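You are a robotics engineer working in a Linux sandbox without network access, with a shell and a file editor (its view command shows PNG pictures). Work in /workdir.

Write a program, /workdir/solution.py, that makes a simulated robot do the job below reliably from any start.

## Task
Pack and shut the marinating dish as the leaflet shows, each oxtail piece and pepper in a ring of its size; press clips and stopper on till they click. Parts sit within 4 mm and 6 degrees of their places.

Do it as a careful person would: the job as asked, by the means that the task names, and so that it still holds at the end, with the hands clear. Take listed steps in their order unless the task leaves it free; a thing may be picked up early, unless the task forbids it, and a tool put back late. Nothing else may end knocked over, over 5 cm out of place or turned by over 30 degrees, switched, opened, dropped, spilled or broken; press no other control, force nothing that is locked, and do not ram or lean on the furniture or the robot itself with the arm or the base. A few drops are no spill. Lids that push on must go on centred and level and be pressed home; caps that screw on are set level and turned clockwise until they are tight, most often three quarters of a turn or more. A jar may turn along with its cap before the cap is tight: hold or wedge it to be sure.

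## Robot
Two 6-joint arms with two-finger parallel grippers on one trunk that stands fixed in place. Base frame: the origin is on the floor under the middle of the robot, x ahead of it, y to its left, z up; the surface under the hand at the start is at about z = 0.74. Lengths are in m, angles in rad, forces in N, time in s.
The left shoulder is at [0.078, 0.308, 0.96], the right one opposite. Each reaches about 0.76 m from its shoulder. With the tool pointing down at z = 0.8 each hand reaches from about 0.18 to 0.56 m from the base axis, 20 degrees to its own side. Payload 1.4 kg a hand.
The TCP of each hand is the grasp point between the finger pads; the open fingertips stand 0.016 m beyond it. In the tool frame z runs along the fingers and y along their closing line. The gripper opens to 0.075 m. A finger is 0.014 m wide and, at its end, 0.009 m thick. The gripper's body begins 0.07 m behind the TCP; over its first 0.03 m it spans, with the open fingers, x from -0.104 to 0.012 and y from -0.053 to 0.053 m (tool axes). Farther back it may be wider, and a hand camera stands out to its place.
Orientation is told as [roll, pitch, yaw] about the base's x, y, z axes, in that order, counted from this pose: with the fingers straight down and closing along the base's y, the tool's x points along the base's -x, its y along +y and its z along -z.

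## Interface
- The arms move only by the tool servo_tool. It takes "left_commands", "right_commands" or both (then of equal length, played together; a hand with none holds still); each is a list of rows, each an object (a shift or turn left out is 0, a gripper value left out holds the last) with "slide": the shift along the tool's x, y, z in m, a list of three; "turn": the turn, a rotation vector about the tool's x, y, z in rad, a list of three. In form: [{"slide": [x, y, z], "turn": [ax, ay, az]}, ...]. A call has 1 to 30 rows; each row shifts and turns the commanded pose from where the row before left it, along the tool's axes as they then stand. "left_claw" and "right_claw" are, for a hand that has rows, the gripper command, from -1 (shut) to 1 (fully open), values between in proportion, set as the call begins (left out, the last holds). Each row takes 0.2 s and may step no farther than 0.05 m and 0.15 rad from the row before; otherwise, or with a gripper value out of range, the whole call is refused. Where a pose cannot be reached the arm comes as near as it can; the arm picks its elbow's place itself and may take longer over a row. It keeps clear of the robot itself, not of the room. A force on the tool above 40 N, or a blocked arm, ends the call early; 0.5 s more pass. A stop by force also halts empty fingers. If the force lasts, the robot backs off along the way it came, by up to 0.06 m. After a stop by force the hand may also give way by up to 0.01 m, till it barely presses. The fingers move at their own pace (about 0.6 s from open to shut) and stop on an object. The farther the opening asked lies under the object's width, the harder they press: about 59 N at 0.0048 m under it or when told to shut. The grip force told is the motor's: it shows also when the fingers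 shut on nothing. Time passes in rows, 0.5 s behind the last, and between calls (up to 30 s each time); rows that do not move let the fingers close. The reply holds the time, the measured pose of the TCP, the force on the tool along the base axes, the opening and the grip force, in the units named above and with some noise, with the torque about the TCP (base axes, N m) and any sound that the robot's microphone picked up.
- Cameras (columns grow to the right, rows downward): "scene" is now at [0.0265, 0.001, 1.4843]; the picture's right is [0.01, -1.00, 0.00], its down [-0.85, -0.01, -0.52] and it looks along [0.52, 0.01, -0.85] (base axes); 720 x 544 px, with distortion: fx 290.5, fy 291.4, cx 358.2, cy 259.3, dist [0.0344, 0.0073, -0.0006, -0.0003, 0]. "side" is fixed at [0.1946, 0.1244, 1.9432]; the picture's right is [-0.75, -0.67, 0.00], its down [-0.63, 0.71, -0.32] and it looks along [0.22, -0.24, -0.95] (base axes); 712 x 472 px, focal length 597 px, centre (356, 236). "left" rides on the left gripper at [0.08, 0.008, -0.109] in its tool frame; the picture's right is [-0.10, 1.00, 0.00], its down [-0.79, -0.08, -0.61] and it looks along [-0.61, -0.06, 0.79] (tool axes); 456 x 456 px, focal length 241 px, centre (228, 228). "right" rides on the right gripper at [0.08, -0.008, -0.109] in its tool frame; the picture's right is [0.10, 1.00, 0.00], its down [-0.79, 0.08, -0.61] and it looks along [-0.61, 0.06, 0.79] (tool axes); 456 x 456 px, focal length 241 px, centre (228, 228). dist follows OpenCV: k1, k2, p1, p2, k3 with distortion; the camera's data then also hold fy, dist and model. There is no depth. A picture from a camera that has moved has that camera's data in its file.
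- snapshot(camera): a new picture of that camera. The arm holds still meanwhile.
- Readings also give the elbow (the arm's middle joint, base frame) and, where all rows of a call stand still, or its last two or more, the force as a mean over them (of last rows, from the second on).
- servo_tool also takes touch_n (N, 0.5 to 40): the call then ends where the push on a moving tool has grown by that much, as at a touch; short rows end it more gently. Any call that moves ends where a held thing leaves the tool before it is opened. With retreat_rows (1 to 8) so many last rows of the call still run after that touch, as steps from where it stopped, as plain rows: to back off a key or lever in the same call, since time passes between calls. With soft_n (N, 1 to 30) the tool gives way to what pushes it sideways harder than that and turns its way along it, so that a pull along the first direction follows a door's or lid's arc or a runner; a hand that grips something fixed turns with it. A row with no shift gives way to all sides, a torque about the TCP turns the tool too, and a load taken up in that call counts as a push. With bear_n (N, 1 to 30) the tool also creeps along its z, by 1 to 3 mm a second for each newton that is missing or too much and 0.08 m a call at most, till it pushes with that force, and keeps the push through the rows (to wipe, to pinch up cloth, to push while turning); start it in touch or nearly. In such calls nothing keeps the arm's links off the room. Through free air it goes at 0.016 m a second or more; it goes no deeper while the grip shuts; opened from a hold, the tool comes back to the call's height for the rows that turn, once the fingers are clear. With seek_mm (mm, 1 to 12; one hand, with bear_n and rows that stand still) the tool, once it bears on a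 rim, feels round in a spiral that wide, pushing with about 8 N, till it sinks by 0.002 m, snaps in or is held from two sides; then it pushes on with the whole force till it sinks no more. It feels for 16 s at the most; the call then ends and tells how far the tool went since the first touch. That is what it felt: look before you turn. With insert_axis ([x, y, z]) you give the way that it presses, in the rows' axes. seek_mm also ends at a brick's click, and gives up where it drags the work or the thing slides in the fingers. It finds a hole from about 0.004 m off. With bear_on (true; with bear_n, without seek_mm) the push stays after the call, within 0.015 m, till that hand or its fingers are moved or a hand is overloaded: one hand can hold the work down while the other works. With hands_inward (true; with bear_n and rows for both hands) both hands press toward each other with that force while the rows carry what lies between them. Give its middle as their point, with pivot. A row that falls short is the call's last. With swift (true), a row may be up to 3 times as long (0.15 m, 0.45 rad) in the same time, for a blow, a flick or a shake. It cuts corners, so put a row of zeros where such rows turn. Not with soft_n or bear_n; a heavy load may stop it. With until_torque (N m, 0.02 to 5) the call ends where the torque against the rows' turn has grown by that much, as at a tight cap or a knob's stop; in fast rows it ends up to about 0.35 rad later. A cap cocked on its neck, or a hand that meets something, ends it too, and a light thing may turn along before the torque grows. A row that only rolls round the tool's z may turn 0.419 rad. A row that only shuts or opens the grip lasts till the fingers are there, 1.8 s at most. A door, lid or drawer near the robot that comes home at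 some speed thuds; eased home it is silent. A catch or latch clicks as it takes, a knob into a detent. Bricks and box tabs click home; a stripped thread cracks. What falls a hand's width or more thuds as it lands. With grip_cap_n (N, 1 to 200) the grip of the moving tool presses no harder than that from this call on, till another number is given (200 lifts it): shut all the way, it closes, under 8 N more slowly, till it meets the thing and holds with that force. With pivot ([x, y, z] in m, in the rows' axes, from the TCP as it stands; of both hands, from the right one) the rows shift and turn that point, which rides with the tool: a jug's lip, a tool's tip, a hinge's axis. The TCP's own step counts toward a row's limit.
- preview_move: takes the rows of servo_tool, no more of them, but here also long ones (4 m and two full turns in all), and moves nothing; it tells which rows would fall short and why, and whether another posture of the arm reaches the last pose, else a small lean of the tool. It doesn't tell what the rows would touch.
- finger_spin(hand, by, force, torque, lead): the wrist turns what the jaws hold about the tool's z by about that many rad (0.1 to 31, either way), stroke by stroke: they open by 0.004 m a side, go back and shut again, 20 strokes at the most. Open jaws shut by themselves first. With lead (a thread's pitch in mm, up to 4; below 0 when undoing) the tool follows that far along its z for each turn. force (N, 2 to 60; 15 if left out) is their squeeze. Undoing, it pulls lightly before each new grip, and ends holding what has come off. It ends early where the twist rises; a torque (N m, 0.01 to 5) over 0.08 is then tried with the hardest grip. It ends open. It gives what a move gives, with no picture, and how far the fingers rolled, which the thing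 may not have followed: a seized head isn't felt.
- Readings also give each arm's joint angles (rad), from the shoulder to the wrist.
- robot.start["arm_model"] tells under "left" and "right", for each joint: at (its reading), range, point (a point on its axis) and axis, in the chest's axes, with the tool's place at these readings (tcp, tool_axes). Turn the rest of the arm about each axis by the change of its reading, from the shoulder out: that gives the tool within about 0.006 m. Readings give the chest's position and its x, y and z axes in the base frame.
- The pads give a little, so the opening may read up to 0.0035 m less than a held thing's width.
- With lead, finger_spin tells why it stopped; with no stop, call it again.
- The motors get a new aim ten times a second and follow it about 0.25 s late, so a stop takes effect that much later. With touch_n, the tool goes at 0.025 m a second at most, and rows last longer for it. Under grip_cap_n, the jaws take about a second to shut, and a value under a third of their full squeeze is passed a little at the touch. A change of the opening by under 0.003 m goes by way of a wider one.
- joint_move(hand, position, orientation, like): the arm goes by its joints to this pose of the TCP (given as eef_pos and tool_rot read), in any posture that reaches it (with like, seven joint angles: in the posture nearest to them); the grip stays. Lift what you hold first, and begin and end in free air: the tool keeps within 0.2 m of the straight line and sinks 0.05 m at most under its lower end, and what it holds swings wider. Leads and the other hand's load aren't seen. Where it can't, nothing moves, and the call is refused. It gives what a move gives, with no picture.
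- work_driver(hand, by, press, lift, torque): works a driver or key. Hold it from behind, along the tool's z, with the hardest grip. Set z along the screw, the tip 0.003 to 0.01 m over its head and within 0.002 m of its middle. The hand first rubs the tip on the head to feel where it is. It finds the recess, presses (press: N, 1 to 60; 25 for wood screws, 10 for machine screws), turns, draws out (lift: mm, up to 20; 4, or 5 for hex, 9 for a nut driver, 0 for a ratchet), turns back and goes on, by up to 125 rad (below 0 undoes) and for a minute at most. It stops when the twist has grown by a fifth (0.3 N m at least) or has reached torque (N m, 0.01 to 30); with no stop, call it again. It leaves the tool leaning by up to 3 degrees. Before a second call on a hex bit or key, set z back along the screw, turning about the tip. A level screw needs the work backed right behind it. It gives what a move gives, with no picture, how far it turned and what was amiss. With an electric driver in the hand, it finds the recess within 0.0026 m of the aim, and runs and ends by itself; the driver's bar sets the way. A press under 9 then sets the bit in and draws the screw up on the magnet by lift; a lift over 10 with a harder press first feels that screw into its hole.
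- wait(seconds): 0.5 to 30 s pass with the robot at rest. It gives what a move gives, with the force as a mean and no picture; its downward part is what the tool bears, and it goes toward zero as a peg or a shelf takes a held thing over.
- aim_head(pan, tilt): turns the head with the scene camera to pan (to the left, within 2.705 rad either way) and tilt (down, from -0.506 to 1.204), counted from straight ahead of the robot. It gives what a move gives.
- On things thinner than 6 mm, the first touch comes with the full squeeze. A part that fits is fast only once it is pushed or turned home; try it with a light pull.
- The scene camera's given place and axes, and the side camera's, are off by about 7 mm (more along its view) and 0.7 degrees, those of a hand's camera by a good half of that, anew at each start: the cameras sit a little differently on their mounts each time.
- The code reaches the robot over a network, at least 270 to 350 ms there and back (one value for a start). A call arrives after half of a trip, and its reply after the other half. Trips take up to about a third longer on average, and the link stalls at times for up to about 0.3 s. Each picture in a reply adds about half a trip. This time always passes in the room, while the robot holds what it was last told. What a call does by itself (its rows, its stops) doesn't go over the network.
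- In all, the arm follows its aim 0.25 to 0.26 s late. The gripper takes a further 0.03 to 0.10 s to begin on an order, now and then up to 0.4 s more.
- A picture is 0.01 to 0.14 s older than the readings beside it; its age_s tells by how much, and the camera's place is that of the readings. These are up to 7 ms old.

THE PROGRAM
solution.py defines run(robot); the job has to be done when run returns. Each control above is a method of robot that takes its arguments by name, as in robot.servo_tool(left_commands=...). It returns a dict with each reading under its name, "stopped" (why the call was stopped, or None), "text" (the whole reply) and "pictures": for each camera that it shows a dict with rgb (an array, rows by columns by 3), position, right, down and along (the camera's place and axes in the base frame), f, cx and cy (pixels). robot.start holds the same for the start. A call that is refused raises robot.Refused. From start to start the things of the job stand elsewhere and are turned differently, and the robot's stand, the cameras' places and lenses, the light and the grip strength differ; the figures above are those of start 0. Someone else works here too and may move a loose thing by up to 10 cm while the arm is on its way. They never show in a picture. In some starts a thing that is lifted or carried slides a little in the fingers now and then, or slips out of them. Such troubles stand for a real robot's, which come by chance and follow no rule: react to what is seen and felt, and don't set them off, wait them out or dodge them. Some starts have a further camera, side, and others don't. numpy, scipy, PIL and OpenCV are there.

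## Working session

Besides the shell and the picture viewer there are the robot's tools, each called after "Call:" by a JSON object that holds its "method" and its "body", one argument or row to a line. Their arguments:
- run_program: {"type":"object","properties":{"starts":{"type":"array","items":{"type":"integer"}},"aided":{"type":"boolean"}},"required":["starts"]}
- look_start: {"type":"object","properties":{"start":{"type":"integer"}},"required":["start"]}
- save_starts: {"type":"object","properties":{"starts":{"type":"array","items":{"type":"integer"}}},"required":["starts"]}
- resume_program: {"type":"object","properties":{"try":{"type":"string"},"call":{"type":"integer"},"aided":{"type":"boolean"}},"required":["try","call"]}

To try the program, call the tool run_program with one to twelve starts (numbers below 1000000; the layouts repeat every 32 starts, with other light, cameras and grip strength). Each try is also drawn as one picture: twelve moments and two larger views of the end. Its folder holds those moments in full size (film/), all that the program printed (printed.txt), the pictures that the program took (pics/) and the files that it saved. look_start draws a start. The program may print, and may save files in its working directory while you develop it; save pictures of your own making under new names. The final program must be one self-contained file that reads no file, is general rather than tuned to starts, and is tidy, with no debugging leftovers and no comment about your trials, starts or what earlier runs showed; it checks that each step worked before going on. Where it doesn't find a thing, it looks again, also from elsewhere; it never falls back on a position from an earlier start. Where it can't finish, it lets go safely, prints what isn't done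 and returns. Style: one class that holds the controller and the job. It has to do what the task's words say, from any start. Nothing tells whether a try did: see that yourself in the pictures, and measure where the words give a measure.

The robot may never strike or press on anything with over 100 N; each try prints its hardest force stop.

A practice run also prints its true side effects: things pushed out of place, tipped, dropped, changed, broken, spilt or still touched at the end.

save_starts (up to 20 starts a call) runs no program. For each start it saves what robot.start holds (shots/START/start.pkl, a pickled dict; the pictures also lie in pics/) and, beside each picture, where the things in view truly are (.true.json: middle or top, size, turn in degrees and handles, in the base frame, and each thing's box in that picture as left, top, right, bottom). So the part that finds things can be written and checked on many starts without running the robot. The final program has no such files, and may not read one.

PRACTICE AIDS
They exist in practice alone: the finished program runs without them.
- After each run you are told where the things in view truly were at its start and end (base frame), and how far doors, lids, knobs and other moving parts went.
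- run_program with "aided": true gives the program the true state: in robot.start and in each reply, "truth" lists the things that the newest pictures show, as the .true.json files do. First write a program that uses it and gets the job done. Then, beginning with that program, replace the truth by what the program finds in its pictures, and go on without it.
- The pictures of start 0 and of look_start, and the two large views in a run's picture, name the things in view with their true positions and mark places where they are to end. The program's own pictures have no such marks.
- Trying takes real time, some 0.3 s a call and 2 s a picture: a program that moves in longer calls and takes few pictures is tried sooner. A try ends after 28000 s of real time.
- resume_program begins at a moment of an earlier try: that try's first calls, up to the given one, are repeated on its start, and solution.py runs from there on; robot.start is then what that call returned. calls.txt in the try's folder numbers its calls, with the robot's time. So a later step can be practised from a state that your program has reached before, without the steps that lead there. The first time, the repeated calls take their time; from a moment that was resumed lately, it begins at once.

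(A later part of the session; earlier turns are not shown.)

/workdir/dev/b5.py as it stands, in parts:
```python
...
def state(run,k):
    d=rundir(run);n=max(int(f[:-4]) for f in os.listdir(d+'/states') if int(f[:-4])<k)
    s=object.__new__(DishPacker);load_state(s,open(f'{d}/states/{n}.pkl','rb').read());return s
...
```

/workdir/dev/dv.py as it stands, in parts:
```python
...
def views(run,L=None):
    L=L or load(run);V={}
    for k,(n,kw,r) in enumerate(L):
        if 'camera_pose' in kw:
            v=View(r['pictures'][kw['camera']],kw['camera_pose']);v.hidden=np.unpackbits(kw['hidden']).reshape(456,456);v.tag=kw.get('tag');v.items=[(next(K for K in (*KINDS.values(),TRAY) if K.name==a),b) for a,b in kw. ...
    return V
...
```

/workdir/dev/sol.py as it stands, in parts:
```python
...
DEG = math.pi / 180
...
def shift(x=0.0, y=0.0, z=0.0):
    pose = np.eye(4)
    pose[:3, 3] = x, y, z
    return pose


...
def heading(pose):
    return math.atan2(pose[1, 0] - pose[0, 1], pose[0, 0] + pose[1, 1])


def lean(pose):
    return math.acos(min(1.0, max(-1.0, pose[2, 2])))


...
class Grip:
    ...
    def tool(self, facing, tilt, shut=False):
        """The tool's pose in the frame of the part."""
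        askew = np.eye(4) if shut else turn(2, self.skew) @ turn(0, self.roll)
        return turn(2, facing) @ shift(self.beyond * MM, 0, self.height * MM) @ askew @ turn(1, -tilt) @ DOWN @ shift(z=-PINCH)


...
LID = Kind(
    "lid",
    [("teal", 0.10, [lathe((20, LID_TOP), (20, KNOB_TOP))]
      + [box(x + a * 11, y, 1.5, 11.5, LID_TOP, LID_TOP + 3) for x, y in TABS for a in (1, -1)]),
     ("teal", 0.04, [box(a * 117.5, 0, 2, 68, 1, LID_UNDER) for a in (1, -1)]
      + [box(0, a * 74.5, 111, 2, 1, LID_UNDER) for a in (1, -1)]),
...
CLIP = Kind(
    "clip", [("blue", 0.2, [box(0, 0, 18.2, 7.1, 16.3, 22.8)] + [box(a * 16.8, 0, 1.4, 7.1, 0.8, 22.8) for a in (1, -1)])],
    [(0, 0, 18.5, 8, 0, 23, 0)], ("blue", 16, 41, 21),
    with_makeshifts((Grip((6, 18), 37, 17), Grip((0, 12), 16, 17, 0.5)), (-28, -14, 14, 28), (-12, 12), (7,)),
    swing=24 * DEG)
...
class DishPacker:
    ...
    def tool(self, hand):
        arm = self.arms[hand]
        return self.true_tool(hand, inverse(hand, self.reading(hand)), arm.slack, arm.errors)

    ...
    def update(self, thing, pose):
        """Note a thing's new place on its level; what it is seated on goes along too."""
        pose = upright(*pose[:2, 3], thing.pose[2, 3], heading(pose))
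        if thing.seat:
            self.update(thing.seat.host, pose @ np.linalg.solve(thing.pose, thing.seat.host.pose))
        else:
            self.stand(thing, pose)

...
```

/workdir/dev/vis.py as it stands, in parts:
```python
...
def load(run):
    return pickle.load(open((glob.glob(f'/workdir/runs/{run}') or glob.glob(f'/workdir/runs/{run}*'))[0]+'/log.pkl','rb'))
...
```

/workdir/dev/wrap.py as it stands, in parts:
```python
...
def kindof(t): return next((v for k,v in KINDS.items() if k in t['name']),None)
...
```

```bash
cd /workdir/runs/030_start64; awk '$1>=445 && $1<=512' notes.txt | cut -c1-190 | head -60
```

```text
445 1182s    home 1 at [-0.2 -0.6 -0.8] F[0.9 -0.3 0.3] M[-0.2 -0.1] lag[2.3 -0.7 3.4]
445 1182s   touch 4 h 0.1 at [-0.2 -0.6 0.4] F[0.9 -0.3 0.3] M[-0.2 -0.1] lag[2.3 -0.7 3.4]
449 1190s    locate rack  sup 0.88 c0.60 seen 0.45 h0 moved [1.1 -0.3 -1.2 -0.0 0.2 0.1] err[13.6 2.5 -1.2 -0.2]
449 1190s    locate large oxtail  sup 0.84 c0.82 seen 0.99 h0 moved [-1.6 0.9 0.2 0.0 -0.0 1.1] err[14.0 2.2 -1.2 -4.3]
449 1190s   sits large oxtail True [-1.6 0.9 0.2 0.0 -0.0 1.1]
449 1190s  CONFIRM large oxtail True TRUE[-1.3 0.5 0.0 6.4] tilt 0 EST[-1.6 0.9 0.0]
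451 1195s    locate dish  sup 0.96 c0.94 seen 1.00 h0 moved [-0.0 -0.8 -1.2 0.1 0.1 0.4] err[14.1 1.7 -1.2 0.2]
451 1195s    locate rack  sup 0.72 c0.45 seen 0.32 h0 moved [2.4 -0.8 -0.1 -0.0 -0.1 -1.0] err[14.9 2.0 -1.3 -0.8]
451 1195s    locate rack  sup 0.75 c0.46 seen 0.34 h0 moved [-0.4 0.4 -0.9 -0.0 -0.0 0.4] err[14.4 1.6 -0.9 -0.3]
451 1195s    locate pepper  sup 1.00 c0.85 seen 0.97 h0 moved [1.5 0.6 -0.0 -0.0 0.0 -0.0] err[14.3 2.0 -0.9 -27.2]
451 1195s    locate pepper  sup 0.96 c0.76 seen 0.97 h0 moved [-1.1 -2.3 -0.0 0.0 0.0 0.0] err[13.5 2.1 -0.9 87.7]
451 1195s    locate small oxtail  sup 0.93 c0.85 seen 0.97 h0 moved [2.2 -1.6 -0.0 0.0 -0.0 1.3] err[14.5 2.0 -0.9 -3.0]
451 1195s    locate large oxtail  sup 0.92 c0.84 seen 0.98 h0 moved [-2.1 0.4 0.0 -0.0 -0.0 2.8] err[14.2 0.7 -0.9 -2.2]
451 1195s    locate small oxtail  sup 0.81 c0.80 seen 0.98 h0 moved [-0.2 0.1 -0.0 -0.0 -0.0 -5.7] err[13.5 2.1 -0.9 -9.3]
451 1195s    locate large oxtail  sup 0.93 c0.84 seen 0.98 h0 moved [0.9 1.4 -0.0 -0.0 -0.0 12.5] err[14.4 1.1 -0.9 7.9]
451 1195s    locate large oxtail  sup 0.91 c0.86 seen 0.98 h0 moved [0.9 -1.6 0.0 0.0 -0.0 0.3] err[13.8 2.0 -0.9 -1.5]
451 1195s    locate large oxtail  sup 0.84 c0.81 seen 0.98 h0 moved [-0.6 -0.2 0.1 -0.0 -0.0 -1.6] err[14.6 2.8 -0.8 -6.0]
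451 1195s  INSPECTED True est [2.4 -0.8 -1.0] rack[-2.0 0.0 0.0] la2.2/1.0 la1.4/1.4 la2.0/2.8 la1.4/3.2 sm1.0/2.2 sm2.0/4.0 sc2.2/4.1 sc1.4/3.2
453 1203s    locate rack  sup 0.89 c0.66 seen 0.27 h1 moved [-0.7 0.9 -0.3 0.1 -0.1 0.2] err[13.5 1.0 -0.3 -0.2]
453 1203s  CORRECT rack TRUE[2.0 -0.0 0.0 0.0] tilt 0 EST[2.4 -0.8 0.0]
455 1209s   lower [36.0] at [-1.4 -1.3 37.0] F[-2.2 -0.5 -0.7] M[0.2 0.2] lag[2.0 -1.5 -0.8]
457 1213s   lower [13.0 0.0] at [1.1 1.1 1.1] F[0.3 -0.7 0.0] M[0.3 -0.1] lag[-0.7 -1.4 -2.7]
460 1220s    home 1 at [-0.4 -1.1 0.4] F[1.8 0.1 -5.2] M[0.0 -0.6] lag[2.1 0.2 12.9]
464 1232s    home 2 at [0.4 0.5 0.9] F[-0.8 -0.2 -4.2] M[0.1 -0.3] lag[2.6 0.5 11.3]
464 1232s   touch 5 h 1.2 at [0.4 0.5 3.2] F[-0.8 -0.2 -4.2] M[0.1 -0.3] lag[2.6 0.5 11.3]
468 1241s    locate dish  sup 0.98 c0.94 seen 1.00 h0 moved [-0.3 -1.4 -1.3 0.0 0.0 -0.7] err[14.2 0.3 -1.3 0.0]
468 1241s    locate rack  sup 0.67 c0.37 seen 0.35 h0 moved [-1.0 2.1 0.8 -0.0 -0.1 0.1] err[14.2 0.4 -0.5 0.1]
468 1241s    locate rack  sup 0.69 c0.41 seen 0.32 h0 moved [-0.2 0.4 0.2 0.0 -0.0 0.0] err[13.7 0.2 0.2 0.2]
468 1241s    locate pepper  sup 0.97 c0.83 seen 0.97 h0 moved [1.8 0.1 -0.0 0.0 0.0 -0.0] err[13.2 0.9 0.1 -27.7]
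468 1241s    locate pepper  sup 0.86 c0.71 seen 0.97 h0 moved [-1.5 -2.0 -0.0 -0.0 0.0 0.0] err[13.9 0.7 0.2 87.2]
468 1241s    locate small oxtail  sup 0.97 c0.84 seen 0.97 h0 moved [1.3 -2.1 -0.0 0.0 -0.0 4.6] err[14.7 0.6 0.1 -0.2]
468 1241s    locate large oxtail  sup 0.92 c0.85 seen 0.98 h0 moved [-0.8 0.6 0.0 -0.0 -0.0 0.8] err[14.0 -0.0 0.2 -3.7]
468 1241s    locate small oxtail  sup 0.88 c0.83 seen 0.98 h0 moved [-0.3 1.8 0.0 0.0 0.0 4.6] err[13.3 0.8 0.2 1.5]
468 1241s    locate large oxtail  sup 0.93 c0.81 seen 0.98 h0 moved [-0.6 1.1 -0.0 0.0 -0.0 11.7] err[13.5 -1.4 0.2 6.6]
468 1241s    locate large oxtail  sup 0.85 c0.81 seen 0.98 h0 moved [0.7 -1.9 -0.0 0.0 0.0 -1.1] err[13.5 -0.1 0.1 -3.4]
468 1241s    locate large oxtail  sup 0.92 c0.83 seen 0.98 h0 moved [-2.0 1.0 -0.0 0.0 0.0 10.7] err[14.1 -0.5 0.2 6.7]
468 1241s  INSPECTED True est [-1.0 2.1 0.1] rack[1.0 -2.0 0.0] la1.4/3.6 la1.4/2.2 la1.0/3.2 la1.4/3.0 sm2.0/1.0 sm2.0/2.2 sc2.0/2.2 sc1.0/2.0
470 1249s    locate rack  sup 0.87 c0.63 seen 0.24 h0 moved [1.7 0.1 -0.2 -0.0 -0.0 0.2] err[13.6 1.9 -0.2 0.3]
470 1249s  CORRECT rack TRUE[-1.0 2.0 0.0 0.0] tilt 0 EST[-1.0 2.1 0.0]
472 1254s   lower [36.0] at [-0.5 0.2 37.7] F[0.7 0.8 2.3] M[-0.2 0.9] lag[1.5 0.3 -1.1]
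474 1259s   lower [13.0 0.0] at [-0.0 -0.2 -1.2] F[-0.3 0.4 1.5] M[-0.1 0.1] lag[-0.0 -1.1 -1.5]
479 1271s    home 3 at [-1.2 0.4 0.1] F[1.2 0.0 -4.7] M[0.1 -0.8] lag[3.4 0.0 13.2]
483 1284s    home 2 at [-0.2 0.2 -0.4] F[1.6 0.1 -4.0] M[-0.8 -0.8] lag[4.5 0.9 12.9]
483 1284s   touch 7 h 0.8 at [-0.2 0.2 1.5] F[1.6 0.1 -4.0] M[-0.8 -0.8] lag[4.5 0.9 12.9]
487 1292s    locate dish  sup 0.98 c0.94 seen 1.00 h0 moved [-1.5 -0.9 -1.3 0.1 0.1 -0.2] err[14.6 0.4 -1.3 0.0]
487 1292s    locate rack  sup 0.71 c0.32 seen 0.33 h1 moved [-0.3 1.5 0.6 -0.1 -0.1 -0.5] err[15.1 0.1 -0.7 -0.5]
487 1292s    locate rack  sup 0.75 c0.40 seen 0.35 h1 moved [-0.2 0.5 0.2 -0.1 -0.1 -0.0] err[14.6 -0.2 0.2 -0.5]
487 1292s    locate pepper  sup 0.93 c0.82 seen 0.97 h0 moved [1.9 0.8 -0.0 0.0 0.0 0.0] err[14.0 0.5 0.1 -27.4]
487 1292s    locate pepper  sup 0.96 c0.71 seen 0.97 h0 moved [-0.9 -2.2 -0.1 -0.0 0.0 0.0] err[13.6 0.2 0.2 87.5]
487 1292s    locate small oxtail  sup 0.93 c0.84 seen 0.97 h0 moved [0.8 -3.1 -0.0 0.0 0.0 4.3] err[14.7 -0.2 0.2 -0.2]
489 1299s    locate rack  sup 0.88 c0.56 seen 0.39 h0 moved [1.5 1.4 -1.5 0.1 0.1 0.5] err[13.2 1.4 -1.5 -0.1]
489 1299s    locate small oxtail  sup 0.90 c0.78 seen 0.99 h0 moved [0.3 -2.6 0.1 0.0 0.0 -4.3] err[13.1 1.2 -1.4 -4.1]
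489 1299s   sits small oxtail True [0.3 -2.6 0.1 0.0 0.0 -4.3]
489 1299s    locate large oxtail  sup 0.90 c0.85 seen 0.98 h0 moved [-1.2 0.6 0.1 -0.0 -0.0 -1.6] err[14.6 -0.2 0.1 -6.9]
489 1299s    locate small oxtail  sup 0.88 c0.83 seen 0.98 h0 moved [-0.2 1.4 0.0 0.0 0.0 4.0] err[13.9 0.8 0.2 0.3]
489 1299s    locate large oxtail  sup 0.90 c0.81 seen 0.98 h0 moved [-0.6 1.7 -0.0 0.0 0.0 13.4] err[13.6 -1.3 0.3 8.6]
489 1299s    locate large oxtail  sup 0.89 c0.83 seen 0.98 h0 moved [-0.5 -1.6 0.1 0.0 0.0 -2.1] err[13.2 1.4 0.2 -5.2]
489 1299s    locate large oxtail  sup 0.92 c0.83 seen 0.98 h0 moved [-1.7 1.2 -0.0 0.0 0.0 11.2] err[15.5 -0.5 0.2 7.5]
489 1299s  INSPECTED True est [-0.3 1.5 -0.5] rack[-0.0 -2.0 0.0] la2.2/3.6 la1.4/1.4 la2.0/4.0 la0.0/2.0 sm2.0/0.0 sm2.8/2.0 sc2.2/2.2 sc1.4/3.2
491 1305s    locate rack  sup 0.87 c0.69 seen 0.26 h1 moved [-1.3 -0.4 0.3 0.1 -0.1 -0.4] err[13.7 0.1 0.3 -0.5]
```

View /workdir/start0/pics/000_side.png

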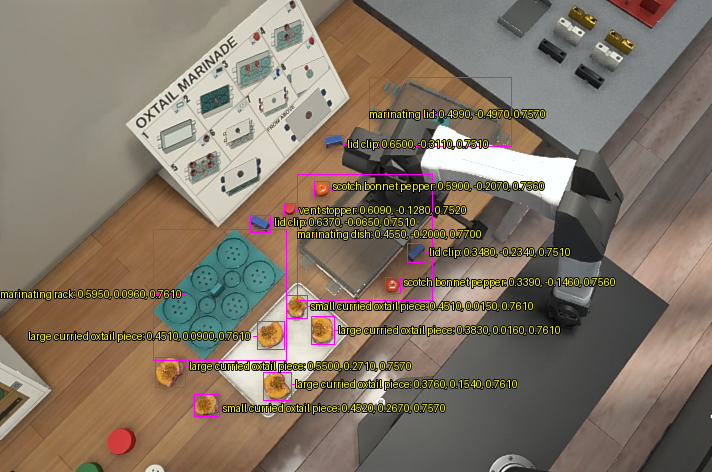

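```bash
cd /workdir/runs/030_start73; ls; awk '$1>=499' notes.txt | grep -v "locate\|hold" | cut -c1-150 | head -70
```

```text
calls.txt
film
film.png
log.pkl
notes.txt
pics
printed.txt
solution.py
states
499 1267s  CONFIRM clip True TRUE[-0.1 -1.2 6.0 0.0] tilt 1 EST[0.0 0.0 0.0]
499 1267s PLAN clip [532.1 -188.3 740.0] right seat [340.3 -207.2 786.0] cost 3.0 w37 face 270 tilt 0 spin 0   cpu 0.5
502 1276s   lower [36.0] at [-0.1 0.5 35.6] F[1.0 0.1 0.2] M[-0.1 0.2] lag[0.4 0.2 -4.8]
504 1280s   lower [13.0 0.0] at [-2.0 -0.0 -3.2] F[0.5 0.5 0.6] M[-0.1 0.0] lag[2.4 -0.3 -2.1]
505 1281s  take True gap 36.0
508 1288s   aim: tool off [-3.8 -1.1 -48.2 -0.6 0.1 1.5] world [1.4 3.8 48.2] TRUE[-1.5 -2.6 48.0 -1.0] tilt 0 EST[-0.9 -3.8 48.1]
510 1292s   lower [31.0 22.0] at [0.6 0.9 22.7] F[2.7 1.5 0.1] M[0.1 0.7] lag[1.5 -2.0 -2.1]
511 1292s   aim: tool off [-2.8 -2.2 -21.4 0.5 -0.3 -0.6] world [2.3 2.7 21.4] TRUE[0.3 1.5 21.0 1.0] tilt 1 EST[-2.3 -2.9 22.7]
512 1295s   lower [19.0] at [-0.6 -0.5 17.8] F[1.3 -0.1 0.4] M[0.2 0.5] lag[2.1 -1.4 -0.8]
513 1296s   lower [8.0] at [1.1 -0.0 9.6] F[-0.1 -1.1 1.1] M[-0.2 0.3] lag[1.0 -1.4 -2.5]
514 1296s   aim: tool off [1.4 1.3 -10.7 0.1 0.0 -0.1] world [-1.4 -1.3 10.7] TRUE[-0.9 3.4 11.0 1.0] tilt 1 EST[1.3 1.5 10.9]
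515 1299s   lower [-3.0] at [-1.4 -0.9 3.3] F[-1.0 -0.4 7.6] M[-0.3 0.8] lag[1.8 0.7 -8.9]
516 1301s   lead [338.8 -209.6 813.2] F[-1.1 -0.3 4.3] M[-0.4 -0.1] lag[-2.3 -0.2 -7.4]
517 1302s   push (2, 0) at [-1.2 -1.1 3.8] [-0.5 0.2 0.1] F[-1.0 0.3 3.6] M[-0.1 -0.4] lag[-1.7 -1.0 -4.9]
519 1308s   push (1, 2) at [-1.6 -3.6 3.7] [-0.7 0.7 0.3] F[-0.7 0.2 2.5] M[-0.7 -0.3] lag[-1.0 -0.8 -4.4]
521 1313s   push (1, 3.5) at [-1.8 -4.8 3.7] [-0.6 1.1 0.3] F[-0.8 0.5 2.8] M[-0.1 0.0] lag[-1.3 -0.5 -4.7]
522 1315s   lead [338.6 -212.5 812.5] F[-0.2 0.1 10.6] M[-0.9 -0.1] lag[-12.8 2.1 -17.6]
523 1317s   push (10, 0) at [-2.0 -4.7 3.8] [-0.6 1.1 0.4] F[-0.7 -0.2 0.9] M[-0.2 -0.4] lag[-1.4 0.0 -5.6]
526 1322s  PRESS clip 2
530 1330s   lower [16.0 7.0] at [0.3 1.2 7.5] F[-0.4 -0.8 0.8] M[-0.1 -0.1] lag[0.9 -0.8 -2.9]
531 1332s   lower [-3.0] at [0.2 0.5 4.2] F[-0.3 -0.8 7.2] M[-0.3 0.6] lag[0.4 -0.6 -10.2]
532 1333s   lead [340.4 -207.7 829.0] F[0.0 0.7 7.3] M[-0.5 0.1] lag[-6.2 -0.9 -11.7]
533 1335s   push (6, 0) at [0.3 0.6 4.8] [0.1 -0.2 0.1] F[-1.0 -0.6 2.9] M[-0.3 0.2] lag[0.5 -0.5 -3.8]
534 1337s   lead [340.3 -207.2 828.1] F[0.6 0.2 14.2] M[-1.1 0.4] lag[-16.1 -0.6 -21.8]
535 1338s   push (14, 0) at [0.1 0.7 4.5] [-0.1 -0.1 0.1] F[0.3 1.0 3.7] M[-0.7 0.0] lag[0.5 0.0 -4.3]
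537 1344s   push (8, 2) at [0.4 0.7 4.7] [-0.1 -0.1 0.1] F[-1.3 1.1 1.5] M[-0.3 -0.2] lag[0.4 0.2 -4.0]
538 1346s   lead [339.9 -206.5 826.8] F[0.3 0.2 21.7] M[-1.2 0.5] lag[-26.1 -0.6 -31.7]
539 1348s   push (22, 0) at [0.5 0.9 4.6] [-0.1 -0.4 0.1] F[0.1 1.2 5.3] M[-0.3 0.5] lag[-0.4 0.5 -5.7]
540 1350s  CONFIRM clip False TRUE[-0.9 3.4 11.0 1.0] tilt 1 EST[-0.0 -0.0 0.0]
540 1350s PLAN clip [340.4 -208.2 786.0] right seat [340.4 -208.2 786.0] cost 4.6 w37 face 270 tilt 0 spin 0   cpu 0.2
543 1355s   lower [36.0] at [-0.7 -0.9 36.0] F[-0.1 -0.2 0.3] M[-0.4 0.0] lag[0.9 1.0 -2.4]
545 1359s   lower [13.0 0.0] at [0.1 0.5 -0.8] F[-0.5 0.1 1.2] M[-0.1 -0.2] lag[0.0 -0.2 -2.3]
546 1361s  take True gap 36.0
549 1364s   aim: tool off [-0.0 1.3 -48.1 0.2 -0.1 1.0] world [-1.3 0.1 48.1] TRUE[0.0 4.5 49.0 -0.0] tilt 19 EST[1.3 -0.0 48.8]
551 1369s   lower [31.0 22.0] at [-0.3 0.2 21.5] F[-0.2 -0.1 0.9] M[0.0 0.0] lag[0.9 -0.3 -3.1]
552 1369s   aim: tool off [0.1 1.1 -21.9 0.1 -0.2 -0.4] world [-1.1 -0.1 21.9] TRUE[-1.0 4.4 23.0 1.0] tilt 19 EST[1.1 0.1 22.2]
553 1372s   lower [8.0] at [-1.5 -0.5 7.2] F[-0.6 0.0 -0.3] M[-0.1 0.1] lag[2.3 -0.0 -2.3]
554 1372s   aim: tool off [0.7 1.4 -8.1 -0.7 0.3 -0.0] world [-1.4 -0.6 8.1] TRUE[-1.0 4.4 8.0 1.0] tilt 19 EST[1.7 0.8 7.8]
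555 1374s   lower [-3.0] at [-1.4 -0.7 0.4] F[-0.7 0.6 5.9] M[0.7 -0.1] lag[3.7 0.4 -5.6]
556 1376s   lead [339.3 -208.4 810.9] F[-1.8 0.2 6.3] M[0.7 -1.2] lag[-3.5 -0.0 -9.3]
557 1377s   push (2, 0) at [-1.9 -0.5 0.3] [-0.5 0.2 0.0] F[-0.6 -0.6 4.5] M[0.1 0.0] lag[-2.7 -0.2 -7.2]
559 1383s   push (1, 2) at [-1.8 -0.7 0.2] [-0.5 0.3 0.1] F[-1.3 -0.1 5.5] M[0.5 -0.4] lag[-2.7 -0.3 -7.0]
561 1388s   push (1, 3.5) at [-1.6 -0.8 0.1] [-0.5 0.7 0.3] F[-0.5 -1.3 4.3] M[0.6 -0.5] lag[-2.6 -0.5 -7.0]
562 1390s   lead [338.8 -208.7 809.6] F[-0.8 0.4 14.2] M[0.4 -1.4] lag[-14.2 0.2 -19.6]
563 1392s   push (10, 0) at [-2.1 -1.1 0.2] [-0.5 0.6 0.1] F[-1.6 -0.7 4.2] M[0.2 -0.7] lag[-3.2 0.4 -8.3]
566 1397s  PRESS clip 2
570 1406s   lower [16.0 7.0] at [0.0 0.5 7.4] F[-0.2 -0.2 1.2] M[-0.1 -0.1] lag[0.0 -0.6 -2.6]
571 1407s   lower [-3.0] at [-0.5 0.1 3.7] F[-2.3 0.1 7.1] M[0.0 0.1] lag[0.5 -0.7 -9.5]
572 1409s   lead [339.8 -207.9 828.6] F[-0.4 0.3 7.7] M[-0.2 0.4] lag[-6.7 -0.5 -11.6]
573 1410s   push (6, 0) at [-0.6 -0.0 4.6] [0.5 0.4 0.2] F[0.0 0.7 1.2] M[-0.2 0.1] lag[-0.2 -0.3 -3.6]
574 1412s   lead [339.5 -207.1 827.9] F[0.0 0.7 13.3] M[-1.1 0.8] lag[-17.0 -0.2 -21.6]
575 1414s   push (14, 0) at [-0.3 0.8 4.5] [0.5 0.6 0.3] F[1.1 1.3 3.3] M[0.0 0.9] lag[-0.5 -1.0 -4.3]
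577 1420s   push (8, 2) at [-0.4 0.8 4.7] [0.4 0.7 0.0] F[2.6 1.7 2.0] M[-0.2 0.3] lag[-0.2 -1.2 -4.1]
578 1422s   lead [339.1 -206.8 826.9] F[-0.4 1.7 20.9] M[-1.5 0.3] lag[-27.5 -0.3 -31.4]
579 1424s   push (22, 0) at [-0.3 0.3 4.4] [0.3 0.8 0.2] F[0.3 -0.3 3.8] M[-0.3 0.3] lag[-1.1 0.2 -5.1]
580 1426s  CONFIRM clip False TRUE[-1.0 4.4 8.0 1.0] tilt 19 EST[-0.0 -0.0 0.0]
580 1426s PLAN clip [340.6 -208.0 786.0] right seat [340.6 -208.0 786.0] cost 4.5 w37 face 270 tilt 0 spin 0   cpu 0.3
583 1431s   lower [36.0] at [0.1 -0.2 35.3] F[-0.3 -0.4 0.8] M[-0.4 -0.1] lag[0.1 -0.6 -1.9]
585 1435s   lower [13.0 0.0] at [0.1 -0.0 0.9] F[1.0 -0.2 0.1] M[-0.3 -0.1] lag[-0.2 0.1 -2.7]
586 1436s  take True gap 35.8
589 1440s   aim: tool off [-2.7 0.9 -47.6 -0.1 -0.0 1.1] world [-0.7 2.7 47.6] TRUE[0.2 2.5 48.0 -1.0] tilt 15 EST[0.9 -2.7 48.0]
591 1445s   lower [31.0 22.0] at [-0.4 0.6 21.6] F[-0.1 -0.2 0.9] M[0.2 0.1] lag[0.8 -1.4 -1.2]
592 1445s   aim: tool off [-1.1 0.3 -20.0 -0.2 0.1 -0.0] world [-0.2 1.1 20.0] TRUE[0.1 3.5 22.0 -0.0] tilt 15 EST[0.4 -1.0 21.3]
593 1447s   lower [8.0] at [0.6 -0.3 8.6] F[0.3 -0.5 0.6] M[-0.1 -0.2] lag[0.2 -1.1 -1.8]
594 1447s   aim: tool off [1.6 0.6 -11.6 0.0 0.0 -0.3] world [-0.7 -1.6 11.6] TRUE[-1.0 5.4 11.0 -0.0] tilt 15 EST[0.6 1.6 11.0]
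595 1450s   lower [-3.0] at [-0.9 -1.2 0.9] F[-1.4 0.3 6.5] M[-0.7 -0.1] lag[0.9 0.3 -5.8]
596 1452s   lead [339.1 -209.8 812.4] F[-0.4 -0.3 4.7] M[-0.7 0.1] lag[-4.1 -0.3 -7.7]
597 1453s   push (2, 0) at [-1.2 -1.0 1.1] [-0.3 0.0 -0.2] F[-0.6 1.4 4.0] M[-0.5 0.0] lag[-2.8 -1.0 -5.1]
599 1458s   push (1, 2) at [-1.1 -0.6 1.0] [-0.2 -0.1 -0.1] F[0.5 0.2 3.8] M[-0.4 -0.1] lag[-2.7 -1.2 -5.0]
600 1463s   !! pop 
```

```bash
cd /workdir/dev; cat sv.py; sed -n 1,60p dv.py; cat b5.py | head -30; awk '$1>=505 && $1<=514' ../runs/030_start73/notes.txt | grep "locate\|hold" | cut -c1-150; python sv.py 030_start73:508,511,514
```

```text
# sv.py RUN:k,k RUN:k ... : show logged hand pictures with what was fitted
from dv import *
ims=[]
for a in sys.argv[1:]:
    run,ks=a.split(':');L=load(run);V=views(run,L)
    for k in map(int,ks.split(',')):
        k=max(i for i in range(k+1) if L[i][2].get('pictures'))
        ims.append(draw(V[k],V[k].items,2,label=f'{run[-2:]}:{k}')[:580] if k in V else cv2.resize(list(L[k][2]['pictures'].values())[0]['rgb'][110:400,130:586],None,fx=2,fy=2,interpolation=cv2.INTER_CUBIC))
    del L,V
save(grid(ims,min(len(ims),2)))
from sol import *
import pickle,glob,json,time,sys
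np.set_printoptions(precision=3,suppress=True,linewidth=170)
KINDS={'clip':CLIP,'dish':DISH,'rack':RACK,'lid':LID,'pepper':PEPPER,'small':SMALL,'large':LARGE,'stopper':STOPPER}
def kindof(t): return next((v for k,v in KINDS.items() if k in t['name']),None)
def tpose(t): return upright(*t['centre'][:2],t['foot_top_z'][0],t['yaw']*DEG)
def rundir(run): return (glob.glob(f'/workdir/runs/{run}') or sorted(glob.glob(f'/workdir/runs/{run}*')))[0]
def load(run,n='log'):
    L=pickle.load(open(rundir(run)+f'/{n}.pkl','rb'))
    if n=='log':
        for _,_,x in L:
            for p in x.get('pictures',{}).values():
                if p['rgb'].ndim<3: p['rgb']=cv2.imdecode(p['rgb'],1)
    return L
def save(im,n='m'): cv2.imwrite(f'/workdir/dev/img/{n}.png',np.ascontiguousarray(im[...,::-1]))
def T4(c): T=shift(*c[0]);T[:3,:3]=c[1];return T
def mmdeg(x): return np.r_[x[:3]/MM,x[3:6]/DEG].round(1)
def draw(view,items,sc=2,crop=None,label=''):
    im=cv2.resize(view.rgb,None,fx=sc,fy=sc,interpolation=cv2.INTER_CUBIC)
    h=cv2.resize(view.hidden,None,fx=sc,fy=sc,interpolation=cv2.INTER_NEAREST)>0
    im[h]=(im[h]*0.7+np.array([0,0,50])).astype(np.uint8)
    for n,(kind,pose) in enumerate(items):
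        for _,_,S in kind.layers:
            for p in outline(S,pose,view,3/sc*1.5)[1]:
                if abs(p).max()<2000: cv2.circle(im,tuple(((p+.5)*sc-.5).round().astype(int).tolist()),0 if sc<3 else 1,[(0,255,0),(255,255,0),(255,0,255)][n%3],-1)
    if crop is not None:
        c,r=crop;c=np.clip(np.array(c),r,np.array(view.rgb.shape[1::-1])-r).astype(int);im=im[(c[1]-r)*sc:(c[1]+r)*sc,(c[0]-r)*sc:(c[0]+r)*sc].copy()
    cv2.putText(im,str(label),(2,12),0,0.42,(0,0,0),3);cv2.putText(im,str(label),(2,12),0,0.42,(255,255,0));return im
def grid(ims,n):
    h=max(i.shape[0] for i in ims);w=max(i.shape[1] for i in ims);M=np.zeros((h*((len(ims)+n-1)//n),w*n,3),np.uint8)
    for k,i in enumerate(ims): M[k//n*h:k//n*h+i.shape[0],k%n*w:k%n*w+i.shape[1]]=i
    return M
def views(run,L=None):
    L=L or load(run);V={}
    for k,(n,kw,r) in enumerate(L):
        if 'camera_pose' in kw:
            v=View(r['pictures'][kw['camera']],kw['camera_pose']);v.hidden=np.unpackbits(kw['hidden']).reshape(456,456);v.tag=kw.get('tag');v.items=[(next(K for K in (*KINDS.values(),TRAY) if K.name==a),b) for a,b in kw.get('items',[])];v.truth=r.get('truth');v.tool=kw['tool'];v.k=k;v.hand=kw['camera'];V[k]=v
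    return V
def shape_fit(model,g,sig,obs,sched=(6,4,3,2,2),psig=(.01,.01,1e-4,1e-4,1e-4,.1)):
    # obs: list of [pose, views]; model(g)->layers
    g=np.array(g,float);g0=g.copy();n=len(g)
    for reach in sched:
        M=[]
        for oi,(pose,vs) in enumerate(obs):
            for v in vs:
                for li,(col,least,S) in enumerate(model(g)):
                    X,uv,nr=outline(S,pose,v,3)
                    if not len(X): continue
                    ok=v.shows(uv)&v.shows(uv+3*nr)&v.shows(uv-3*nr)
                    if ok.sum()<5: continue
                    X,uv,nr=X[ok],uv[ok],nr[ok];off,fall=edges(v.colour(col),uv,nr,reach);k=fall>least
                    W=np.vstack(S);D=[]
                    # express each point by its two hull corners
                    A=np.vstack([(i+o,j+o) for s,o in zip(S,np.cumsum([0]+[len(s) for s in S])) if v.local(apply(pose,s))[:,2].min()>.01 for h in [cv2.convexHull(v.pixels(apply(pose,s)).astype(np.float32),returnPoints=False)[:,0]] for i,j in zip(h,np.roll(h,-1))])
                    d=W[A[:,1]]-W[A[:,0]];t=np.clip(((X[:,None]-W[A[:,0]])*d).sum(-1)/((d*d).sum(-1)+1e-12),0,1);e=np.linalg.norm(W[A[:,0]]+d*t[...,None]-X[:,None],axis=-1).argmin(1)
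                    M.append((oi,li,v,A[e][k],t[np.arange(len(X)),e][k,None],(uv+nr*off[:,None])[k],nr[k]))
        def res(z):
            W=[np.vstack(S) for _,_,S in model(z[:n])];P=[o[0]@step(z[n+6*i:n+6*i+6]*MM) for i,o in enumerate(obs)]
            return np.concatenate([(z[:n]-g0)/sig,z[n:]*MM/np.tile(psig,len(obs))]+[((v.pixels(apply(P[oi],W[li][A[:,0]]*(1-t)+W[li][A[:,1]]*t))-uv)*nr).sum(1) for oi,li,v,A,t,uv,nr in M])
        r=least_squares(res,np.r_[g,np.zeros(6*len(obs))],loss='cauchy',f_scale=max(reach/4,.6),max_nfev=10);g=r.x[:n]
from dv import *
import sol,os
G=vars(sol);exec(open('wrap.py').read(),G);load_state=G['load_state']
def state(run,k):
    d=rundir(run);n=max(int(f[:-4]) for f in os.listdir(d+'/states') if int(f[:-4])<k)
    s=object.__new__(DishPacker);load_state(s,open(f'{d}/states/{n}.pkl','rb').read());return s
def looks(s,mode):
    dish,rack=s.one(DISH),s.one(RACK);parts=[]
    if 'r' in mode: parts+=[(rack,[RING_WALLS])]
    if 'g' in mode: parts+=[(dish,DISH.layers)]
    if 'f' in mode: parts+=[(f,[(c,l*float(mode[-3:]),S) for c,l,S in f.kind.layers]) for f in s.all(*FOOD)]
    layers={}
    for part,shown in parts:
        place=np.linalg.solve(dish.pose,part.pose)
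        for c,l,S in shown: layers.setdefault((c,l if c!='glass' else .05),[]).extend(apply(place,x) for x in S)
    return replace(DISH,layers=[(*k,v) for k,v in layers.items()])
if __name__=='__main__':
  for run in sys.argv[1:]:
    L=load(run);V=views(run,L)
    for k,v in V.items():
        names=[a.name for a,_ in v.items]
        if 'lid' in names and 'dish' in names:
            s=state(run,k);lid=dict((a.name,b) for a,b in v.items)['lid'];dish=s.one(DISH)
            if apart(lid,dish.pose)>.04: continue
            T={kindof(t):tpose(t) for t in v.truth if kindof(t) in (LID,DISH)}
            if len(T)<2: continue
            def rel(D,P):
                if abs(wrap(heading(D)-heading(dish.pose)))>2: D=D@turn(2,math.pi)
                return apply(np.linalg.inv(D),P[:3,3])/MM
            tl=next(t for t in v.truth if kindof(t) is LID);TL=T[LID].copy();TL[2,3]=tl['centre'][2]-.017
508 1288s    hold sup 0.83 c0.60 seen 0.47 h0 gap 36.0 moved [-0.6 -0.2 0.2 0.0 0.0 0.0] err[12.8 -3.2 -0.7 -0.1]
508 1288s    locate lid  sup 0.54 c0.62 seen 0.42 h0 moved [-4.1 4.0 -0.6 0.3 0.1 0.9] err[12.0 -3.0 -1.6 0.4]
511 1292s    hold sup 0.87 c0.62 seen 0.46 h0 gap 36.0 moved [-0.3 -0.0 0.1 0.0 0.0 0.0] err[12.9 -3.6 -1.1 -0.2]
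511 1292s    locate lid  sup 0.59 c0.57 seen 0.38 h0 moved [-1.9 1.1 -0.5 0.7 0.6 -0.1] err[10.8 -4.8 -1.5 0.4]
514 1296s    hold sup 0.98 c0.65 seen 0.46 h0 gap 36.0 moved [1.1 -0.0 0.0 0.0 0.0 0.0] err[11.5 -2.7 -0.7 -0.7]
514 1296s    locate lid  sup 0.62 c0.57 seen 0.35 h0 moved [1.5 -1.1 -0.5 0.3 0.2 0.1] err[12.0 -3.3 -1.5 0.4]
```

View /workdir/dev/img/m.png

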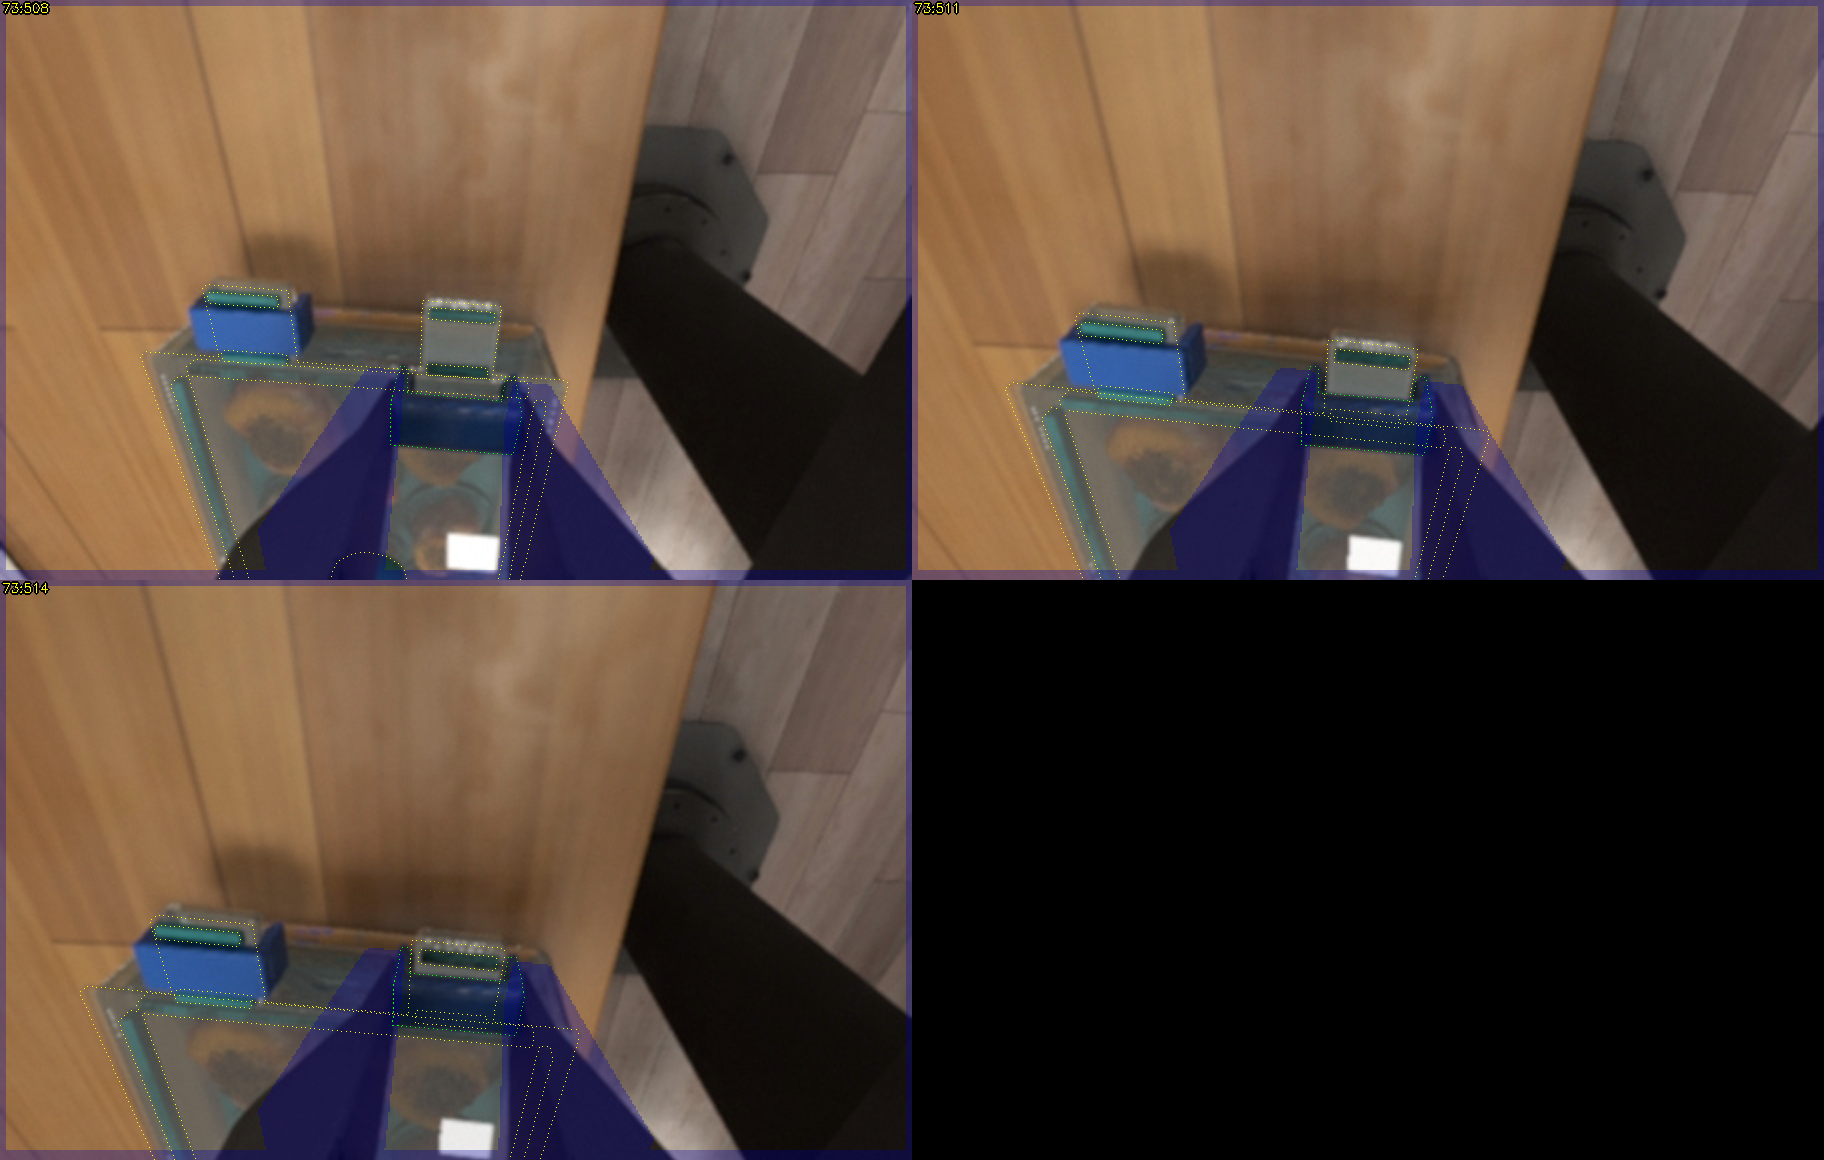

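```bash
cd /workdir/dev; cat > g1.py <<'EOF'
from b5 import *
L=load('030_start73');V=views('030_start73',L)
for k in (508,511,514):
    v=V[k];it=dict((a.name,b) for a,b in v.items)
    for t in v.truth:
        if kindof(t) in (LID,CLIP): print(k,t['name'],t['centre'],t['yaw'],t['foot_top_z'],t['tilt'])
    for n,p in it.items(): print('  est',n,p[:3,3],heading(p)/DEG)
EOF
python g1.py; cat wrap.py | head -50
```

```text
508 marinating lid [0.375, -0.068, 0.81] -94.0 [0.793, 0.827] 0
508 lid clip [0.403, -0.21, 0.799] -94.0 [0.787, 0.81] 0
508 lid clip [0.494, 0.139, 0.751] 21.0 [0.74, 0.763] 0
508 lid clip [0.329, -0.202, 0.846] -95.0 [0.835, 0.858] 0
508 lid clip [0.346, 0.073, 0.799] -94.0 [0.787, 0.81] 0
  est clip [ 0.342 -0.205  0.834] 174.85372896314038
  est lid [ 0.387 -0.071  0.791] 86.43806788596605
511 marinating lid [0.375, -0.068, 0.81] -94.0 [0.793, 0.827] 0
511 lid clip [0.403, -0.21, 0.799] -94.0 [0.787, 0.81] 0
511 lid clip [0.494, 0.139, 0.751] 21.0 [0.74, 0.763] 0
511 lid clip [0.327, -0.206, 0.819] -93.0 [0.808, 0.831] 1
511 lid clip [0.346, 0.073, 0.799] -94.0 [0.787, 0.81] 0
  est clip [ 0.34  -0.21   0.807] 176.84769126054093
  est lid [ 0.386 -0.073  0.791] 86.37666483552971
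514 marinating lid [0.375, -0.068, 0.81] -94.0 [0.793, 0.827] 0
514 lid clip [0.403, -0.21, 0.799] -94.0 [0.787, 0.81] 0
514 lid clip [0.494, 0.139, 0.751] 21.0 [0.74, 0.763] 0
514 lid clip [0.328, -0.208, 0.809] -93.0 [0.798, 0.821] 1
514 lid clip [0.346, 0.073, 0.799] -94.0 [0.787, 0.81] 0
  est clip [ 0.34  -0.211  0.797] 176.34919522354176
  est lid [ 0.387 -0.071  0.792] 86.43612683486859
import pickle as _pk, time as _tm
np.set_printoptions(precision=3,suppress=True,linewidth=170)
KINDS={'clip':CLIP,'dish':DISH,'rack':RACK,'lid':LID,'pepper':PEPPER,'small':SMALL,'large':LARGE,'stopper':STOPPER}
def kindof(t): return next((v for k,v in KINDS.items() if k in t['name']),None)
def tpose(t): return upright(*t['centre'][:2],t['foot_top_z'][0],t['yaw']*DEG)
def mmdeg(x): return np.r_[x[:3]/MM,x[3:6]/DEG].round(1)
class Logged:
    def __init__(s,robot):
        s.r=robot;s.start=robot.start;s.Refused=robot.Refused;s.log=[('start',{},dict(robot.start))];s.truth=robot.start.get('truth');s.notes=[]
    def __getattr__(s,name):
        def f(**kw):
            r=getattr(s.r,name)(**kw);s.log.append((name,kw,dict(r,pictures={n:dict(p,rgb=cv2.imencode('.jpg',p['rgb'],[cv2.IMWRITE_JPEG_QUALITY,97,cv2.IMWRITE_JPEG_SAMPLING_FACTOR,cv2.IMWRITE_JPEG_SAMPLING_FACTOR_444])[1]) for n,p in r.get('pictures',{}).items()})))
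            if r.get('truth') and r.get('pictures'): s.truth=r['truth']
            return r
        return f
    def save(s): _pk.dump(s.log,open('log.pkl','wb'))
import io as _io, base64 as _b64, os as _os
def _globals():
    ks=[DISH,RACK,LID,TRAY,PEPPER,SMALL,LARGE,CLIP,STOPPER];G={k.name:k for k in ks}
    for i,st in enumerate(_STEPS0):
        for j,o in enumerate(st[2]): G[f'seat{i}_{j}']=o
    for c in (Thing,Site,Arm,Block): G[c.__name__]=c
    return G
_STEPS0=list(STEPS)
def dump_state(s):
    ids={id(v):k for k,v in _globals().items()}
    def enc(o,memo):
        if id(o) in ids: return ('G',ids[id(o)])
        if isinstance(o,(Thing,Site,Arm,Block)):
            if id(o) in memo: return ('R',memo[id(o)])
            memo[id(o)]=n=len(memo);return ('O',type(o).__name__,n,{k:enc(v,memo) for k,v in vars(o).items()})
        if isinstance(o,(list,tuple)): return ('L' if isinstance(o,list) else 'T',[enc(v,memo) for v in o])
        if isinstance(o,dict): return ('D',{k:enc(v,memo) for k,v in o.items()})
        return ('A',o.tolist()) if isinstance(o,np.ndarray) else ('V',o.item() if isinstance(o,np.generic) else o)
    return _pk.dumps(enc({k:v for k,v in vars(s).items() if k not in ('robot','state','f')},{}))
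def load_state(s,b):
    G=_globals();memo={}
    def dec(o):
        t=o[0]
        if t=='G': return G[o[1]]
        if t=='R': return memo[o[1]]
        if t=='O':
            x=memo[o[2]]=object.__new__(G[o[1]]);vars(x).update({k:dec(v) for k,v in o[3].items()});return x
        if t in 'LT': return (list if t=='L' else tuple)(dec(v) for v in o[1])
        if t=='D': return {k:dec(v) for k,v in o[1].items()}
        return np.array(o[1]) if t=='A' else o[1]
    vars(s).update(dec(_pk.loads(b)))
RESUME=None
```

```bash
cd /workdir/dev; cat > g1.py <<'EOF'
from b5 import *
np.set_printoptions(precision=4)
L=load('030_start73');V=views('030_start73',L)
s=state('030_start73',508)
for k in range(506,517):
    s.state=L[k][2];print(k,L[k][0],s.state['right_eef_pos'],s.state['right_tool_rot'],s.tool('right')[:3,3])
    if k in V:
        v=V[k];it=dict((a.name,b) for a,b in v.items);print('   view',v.tool[:3,3],it['clip'][:3,3],(it['lid']@shift(-.1395,.038,-.006))[:3,3],lean(it['lid'])/DEG)
EOF
python g1.py
```

```text
506 servo_tool [0.5162, -0.1808, 0.8048] [-0.005, -0.033, 0.183] [ 0.5286 -0.1873  0.8063]
507 servo_tool [0.3313, -0.1942, 0.859] [-0.031, -0.014, 1.522] [ 0.3409 -0.2039  0.8578]Traceback (most recent call last):
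  File "/workdir/dev/g1.py", line 6, in <module>
    s.state=L[k][2];print(k,L[k][0],s.state['right_eef_pos'],s.state['right_tool_rot'],s.tool('right')[:3,3])
                                    ~~~~~~~^^^^^^^^^^^^^^^^^
KeyError: 'right_eef_pos'
```

```bash
cd /workdir/dev; cat > g1.py <<'EOF'
from b5 import *
np.set_printoptions(precision=4)
L=load('030_start73');V=views('030_start73',L)
s=state('030_start73',508);s.state={}
print({k:(v if k!='pictures' and k!='truth' else '') for k,v in L[508][2].items()})
for k in range(506,517):
    s.state.update(L[k][2]);print(k,L[k][0],s.state['right_eef_pos'],s.state['right_tool_rot'],s.tool('right')[:3,3])
    if k in V:
        v=V[k];it=dict((a.name,b) for a,b in v.items);print('   view',v.tool[:3,3],it['clip'][:3,3],(it['lid']@shift(.1395,-.038,-.006))[:3,3],(it['lid']@shift(-.1395,.038,-.006))[:3,3],lean(it['lid'])/DEG)
EOF
python g1.py
```

```text
{'stopped': None, 'text': 'taken', 'taken': '', 'truth': '', 'pictures': ''}
506 servo_tool [0.5162, -0.1808, 0.8048] [-0.005, -0.033, 0.183] [ 0.5286 -0.1873  0.8063]
507 servo_tool [0.3313, -0.1942, 0.859] [-0.031, -0.014, 1.522] [ 0.3409 -0.2039  0.8578]
508 snapshot [0.3313, -0.1942, 0.859] [-0.031, -0.014, 1.522] [ 0.3409 -0.2039  0.8578]
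   view [ 0.3414 -0.2057  0.858 ] [ 0.3418 -0.2052  0.8343] [0.4336 0.0658 0.7849] [ 0.3404 -0.2079  0.786 ] 0.3341164572527345
509 servo_tool [0.3298, -0.197, 0.8443] [-0.049, -0.021, 1.548] [ 0.3393 -0.207   0.843 ]
510 servo_tool [0.331, -0.1973, 0.8336] [-0.051, -0.019, 1.555] [ 0.3404 -0.2074  0.8324]
511 snapshot [0.331, -0.1973, 0.8336] [-0.051, -0.019, 1.555] [ 0.3404 -0.2074  0.8324]
   view [ 0.339  -0.2101  0.8306] [ 0.3399 -0.2096  0.8069] [0.4324 0.064  0.7837] [ 0.339  -0.2097  0.7873] 0.8753340276293482
512 servo_tool [0.3281, -0.2006, 0.8297] [-0.038, -0.01, 1.546] [ 0.3374 -0.2107  0.8287]
513 servo_tool [0.3299, -0.2, 0.8215] [-0.044, -0.014, 1.545] [ 0.3392 -0.2102  0.8205]
514 snapshot [0.3299, -0.2, 0.8215] [-0.044, -0.014, 1.545] [ 0.3392 -0.2102  0.8205]
   view [ 0.3396 -0.2113  0.8209] [ 0.3395 -0.2107  0.7973] [0.4335 0.0655 0.7849] [ 0.3404 -0.2082  0.7862] 0.32717134405282783
515 servo_tool [0.3298, -0.1991, 0.8139] [-0.037, -0.012, 1.544] [ 0.3391 -0.2094  0.8131]
516 servo_tool [0.3296, -0.1993, 0.8139] [-0.033, -0.012, 1.543] [ 0.3388 -0.2096  0.8132]
```

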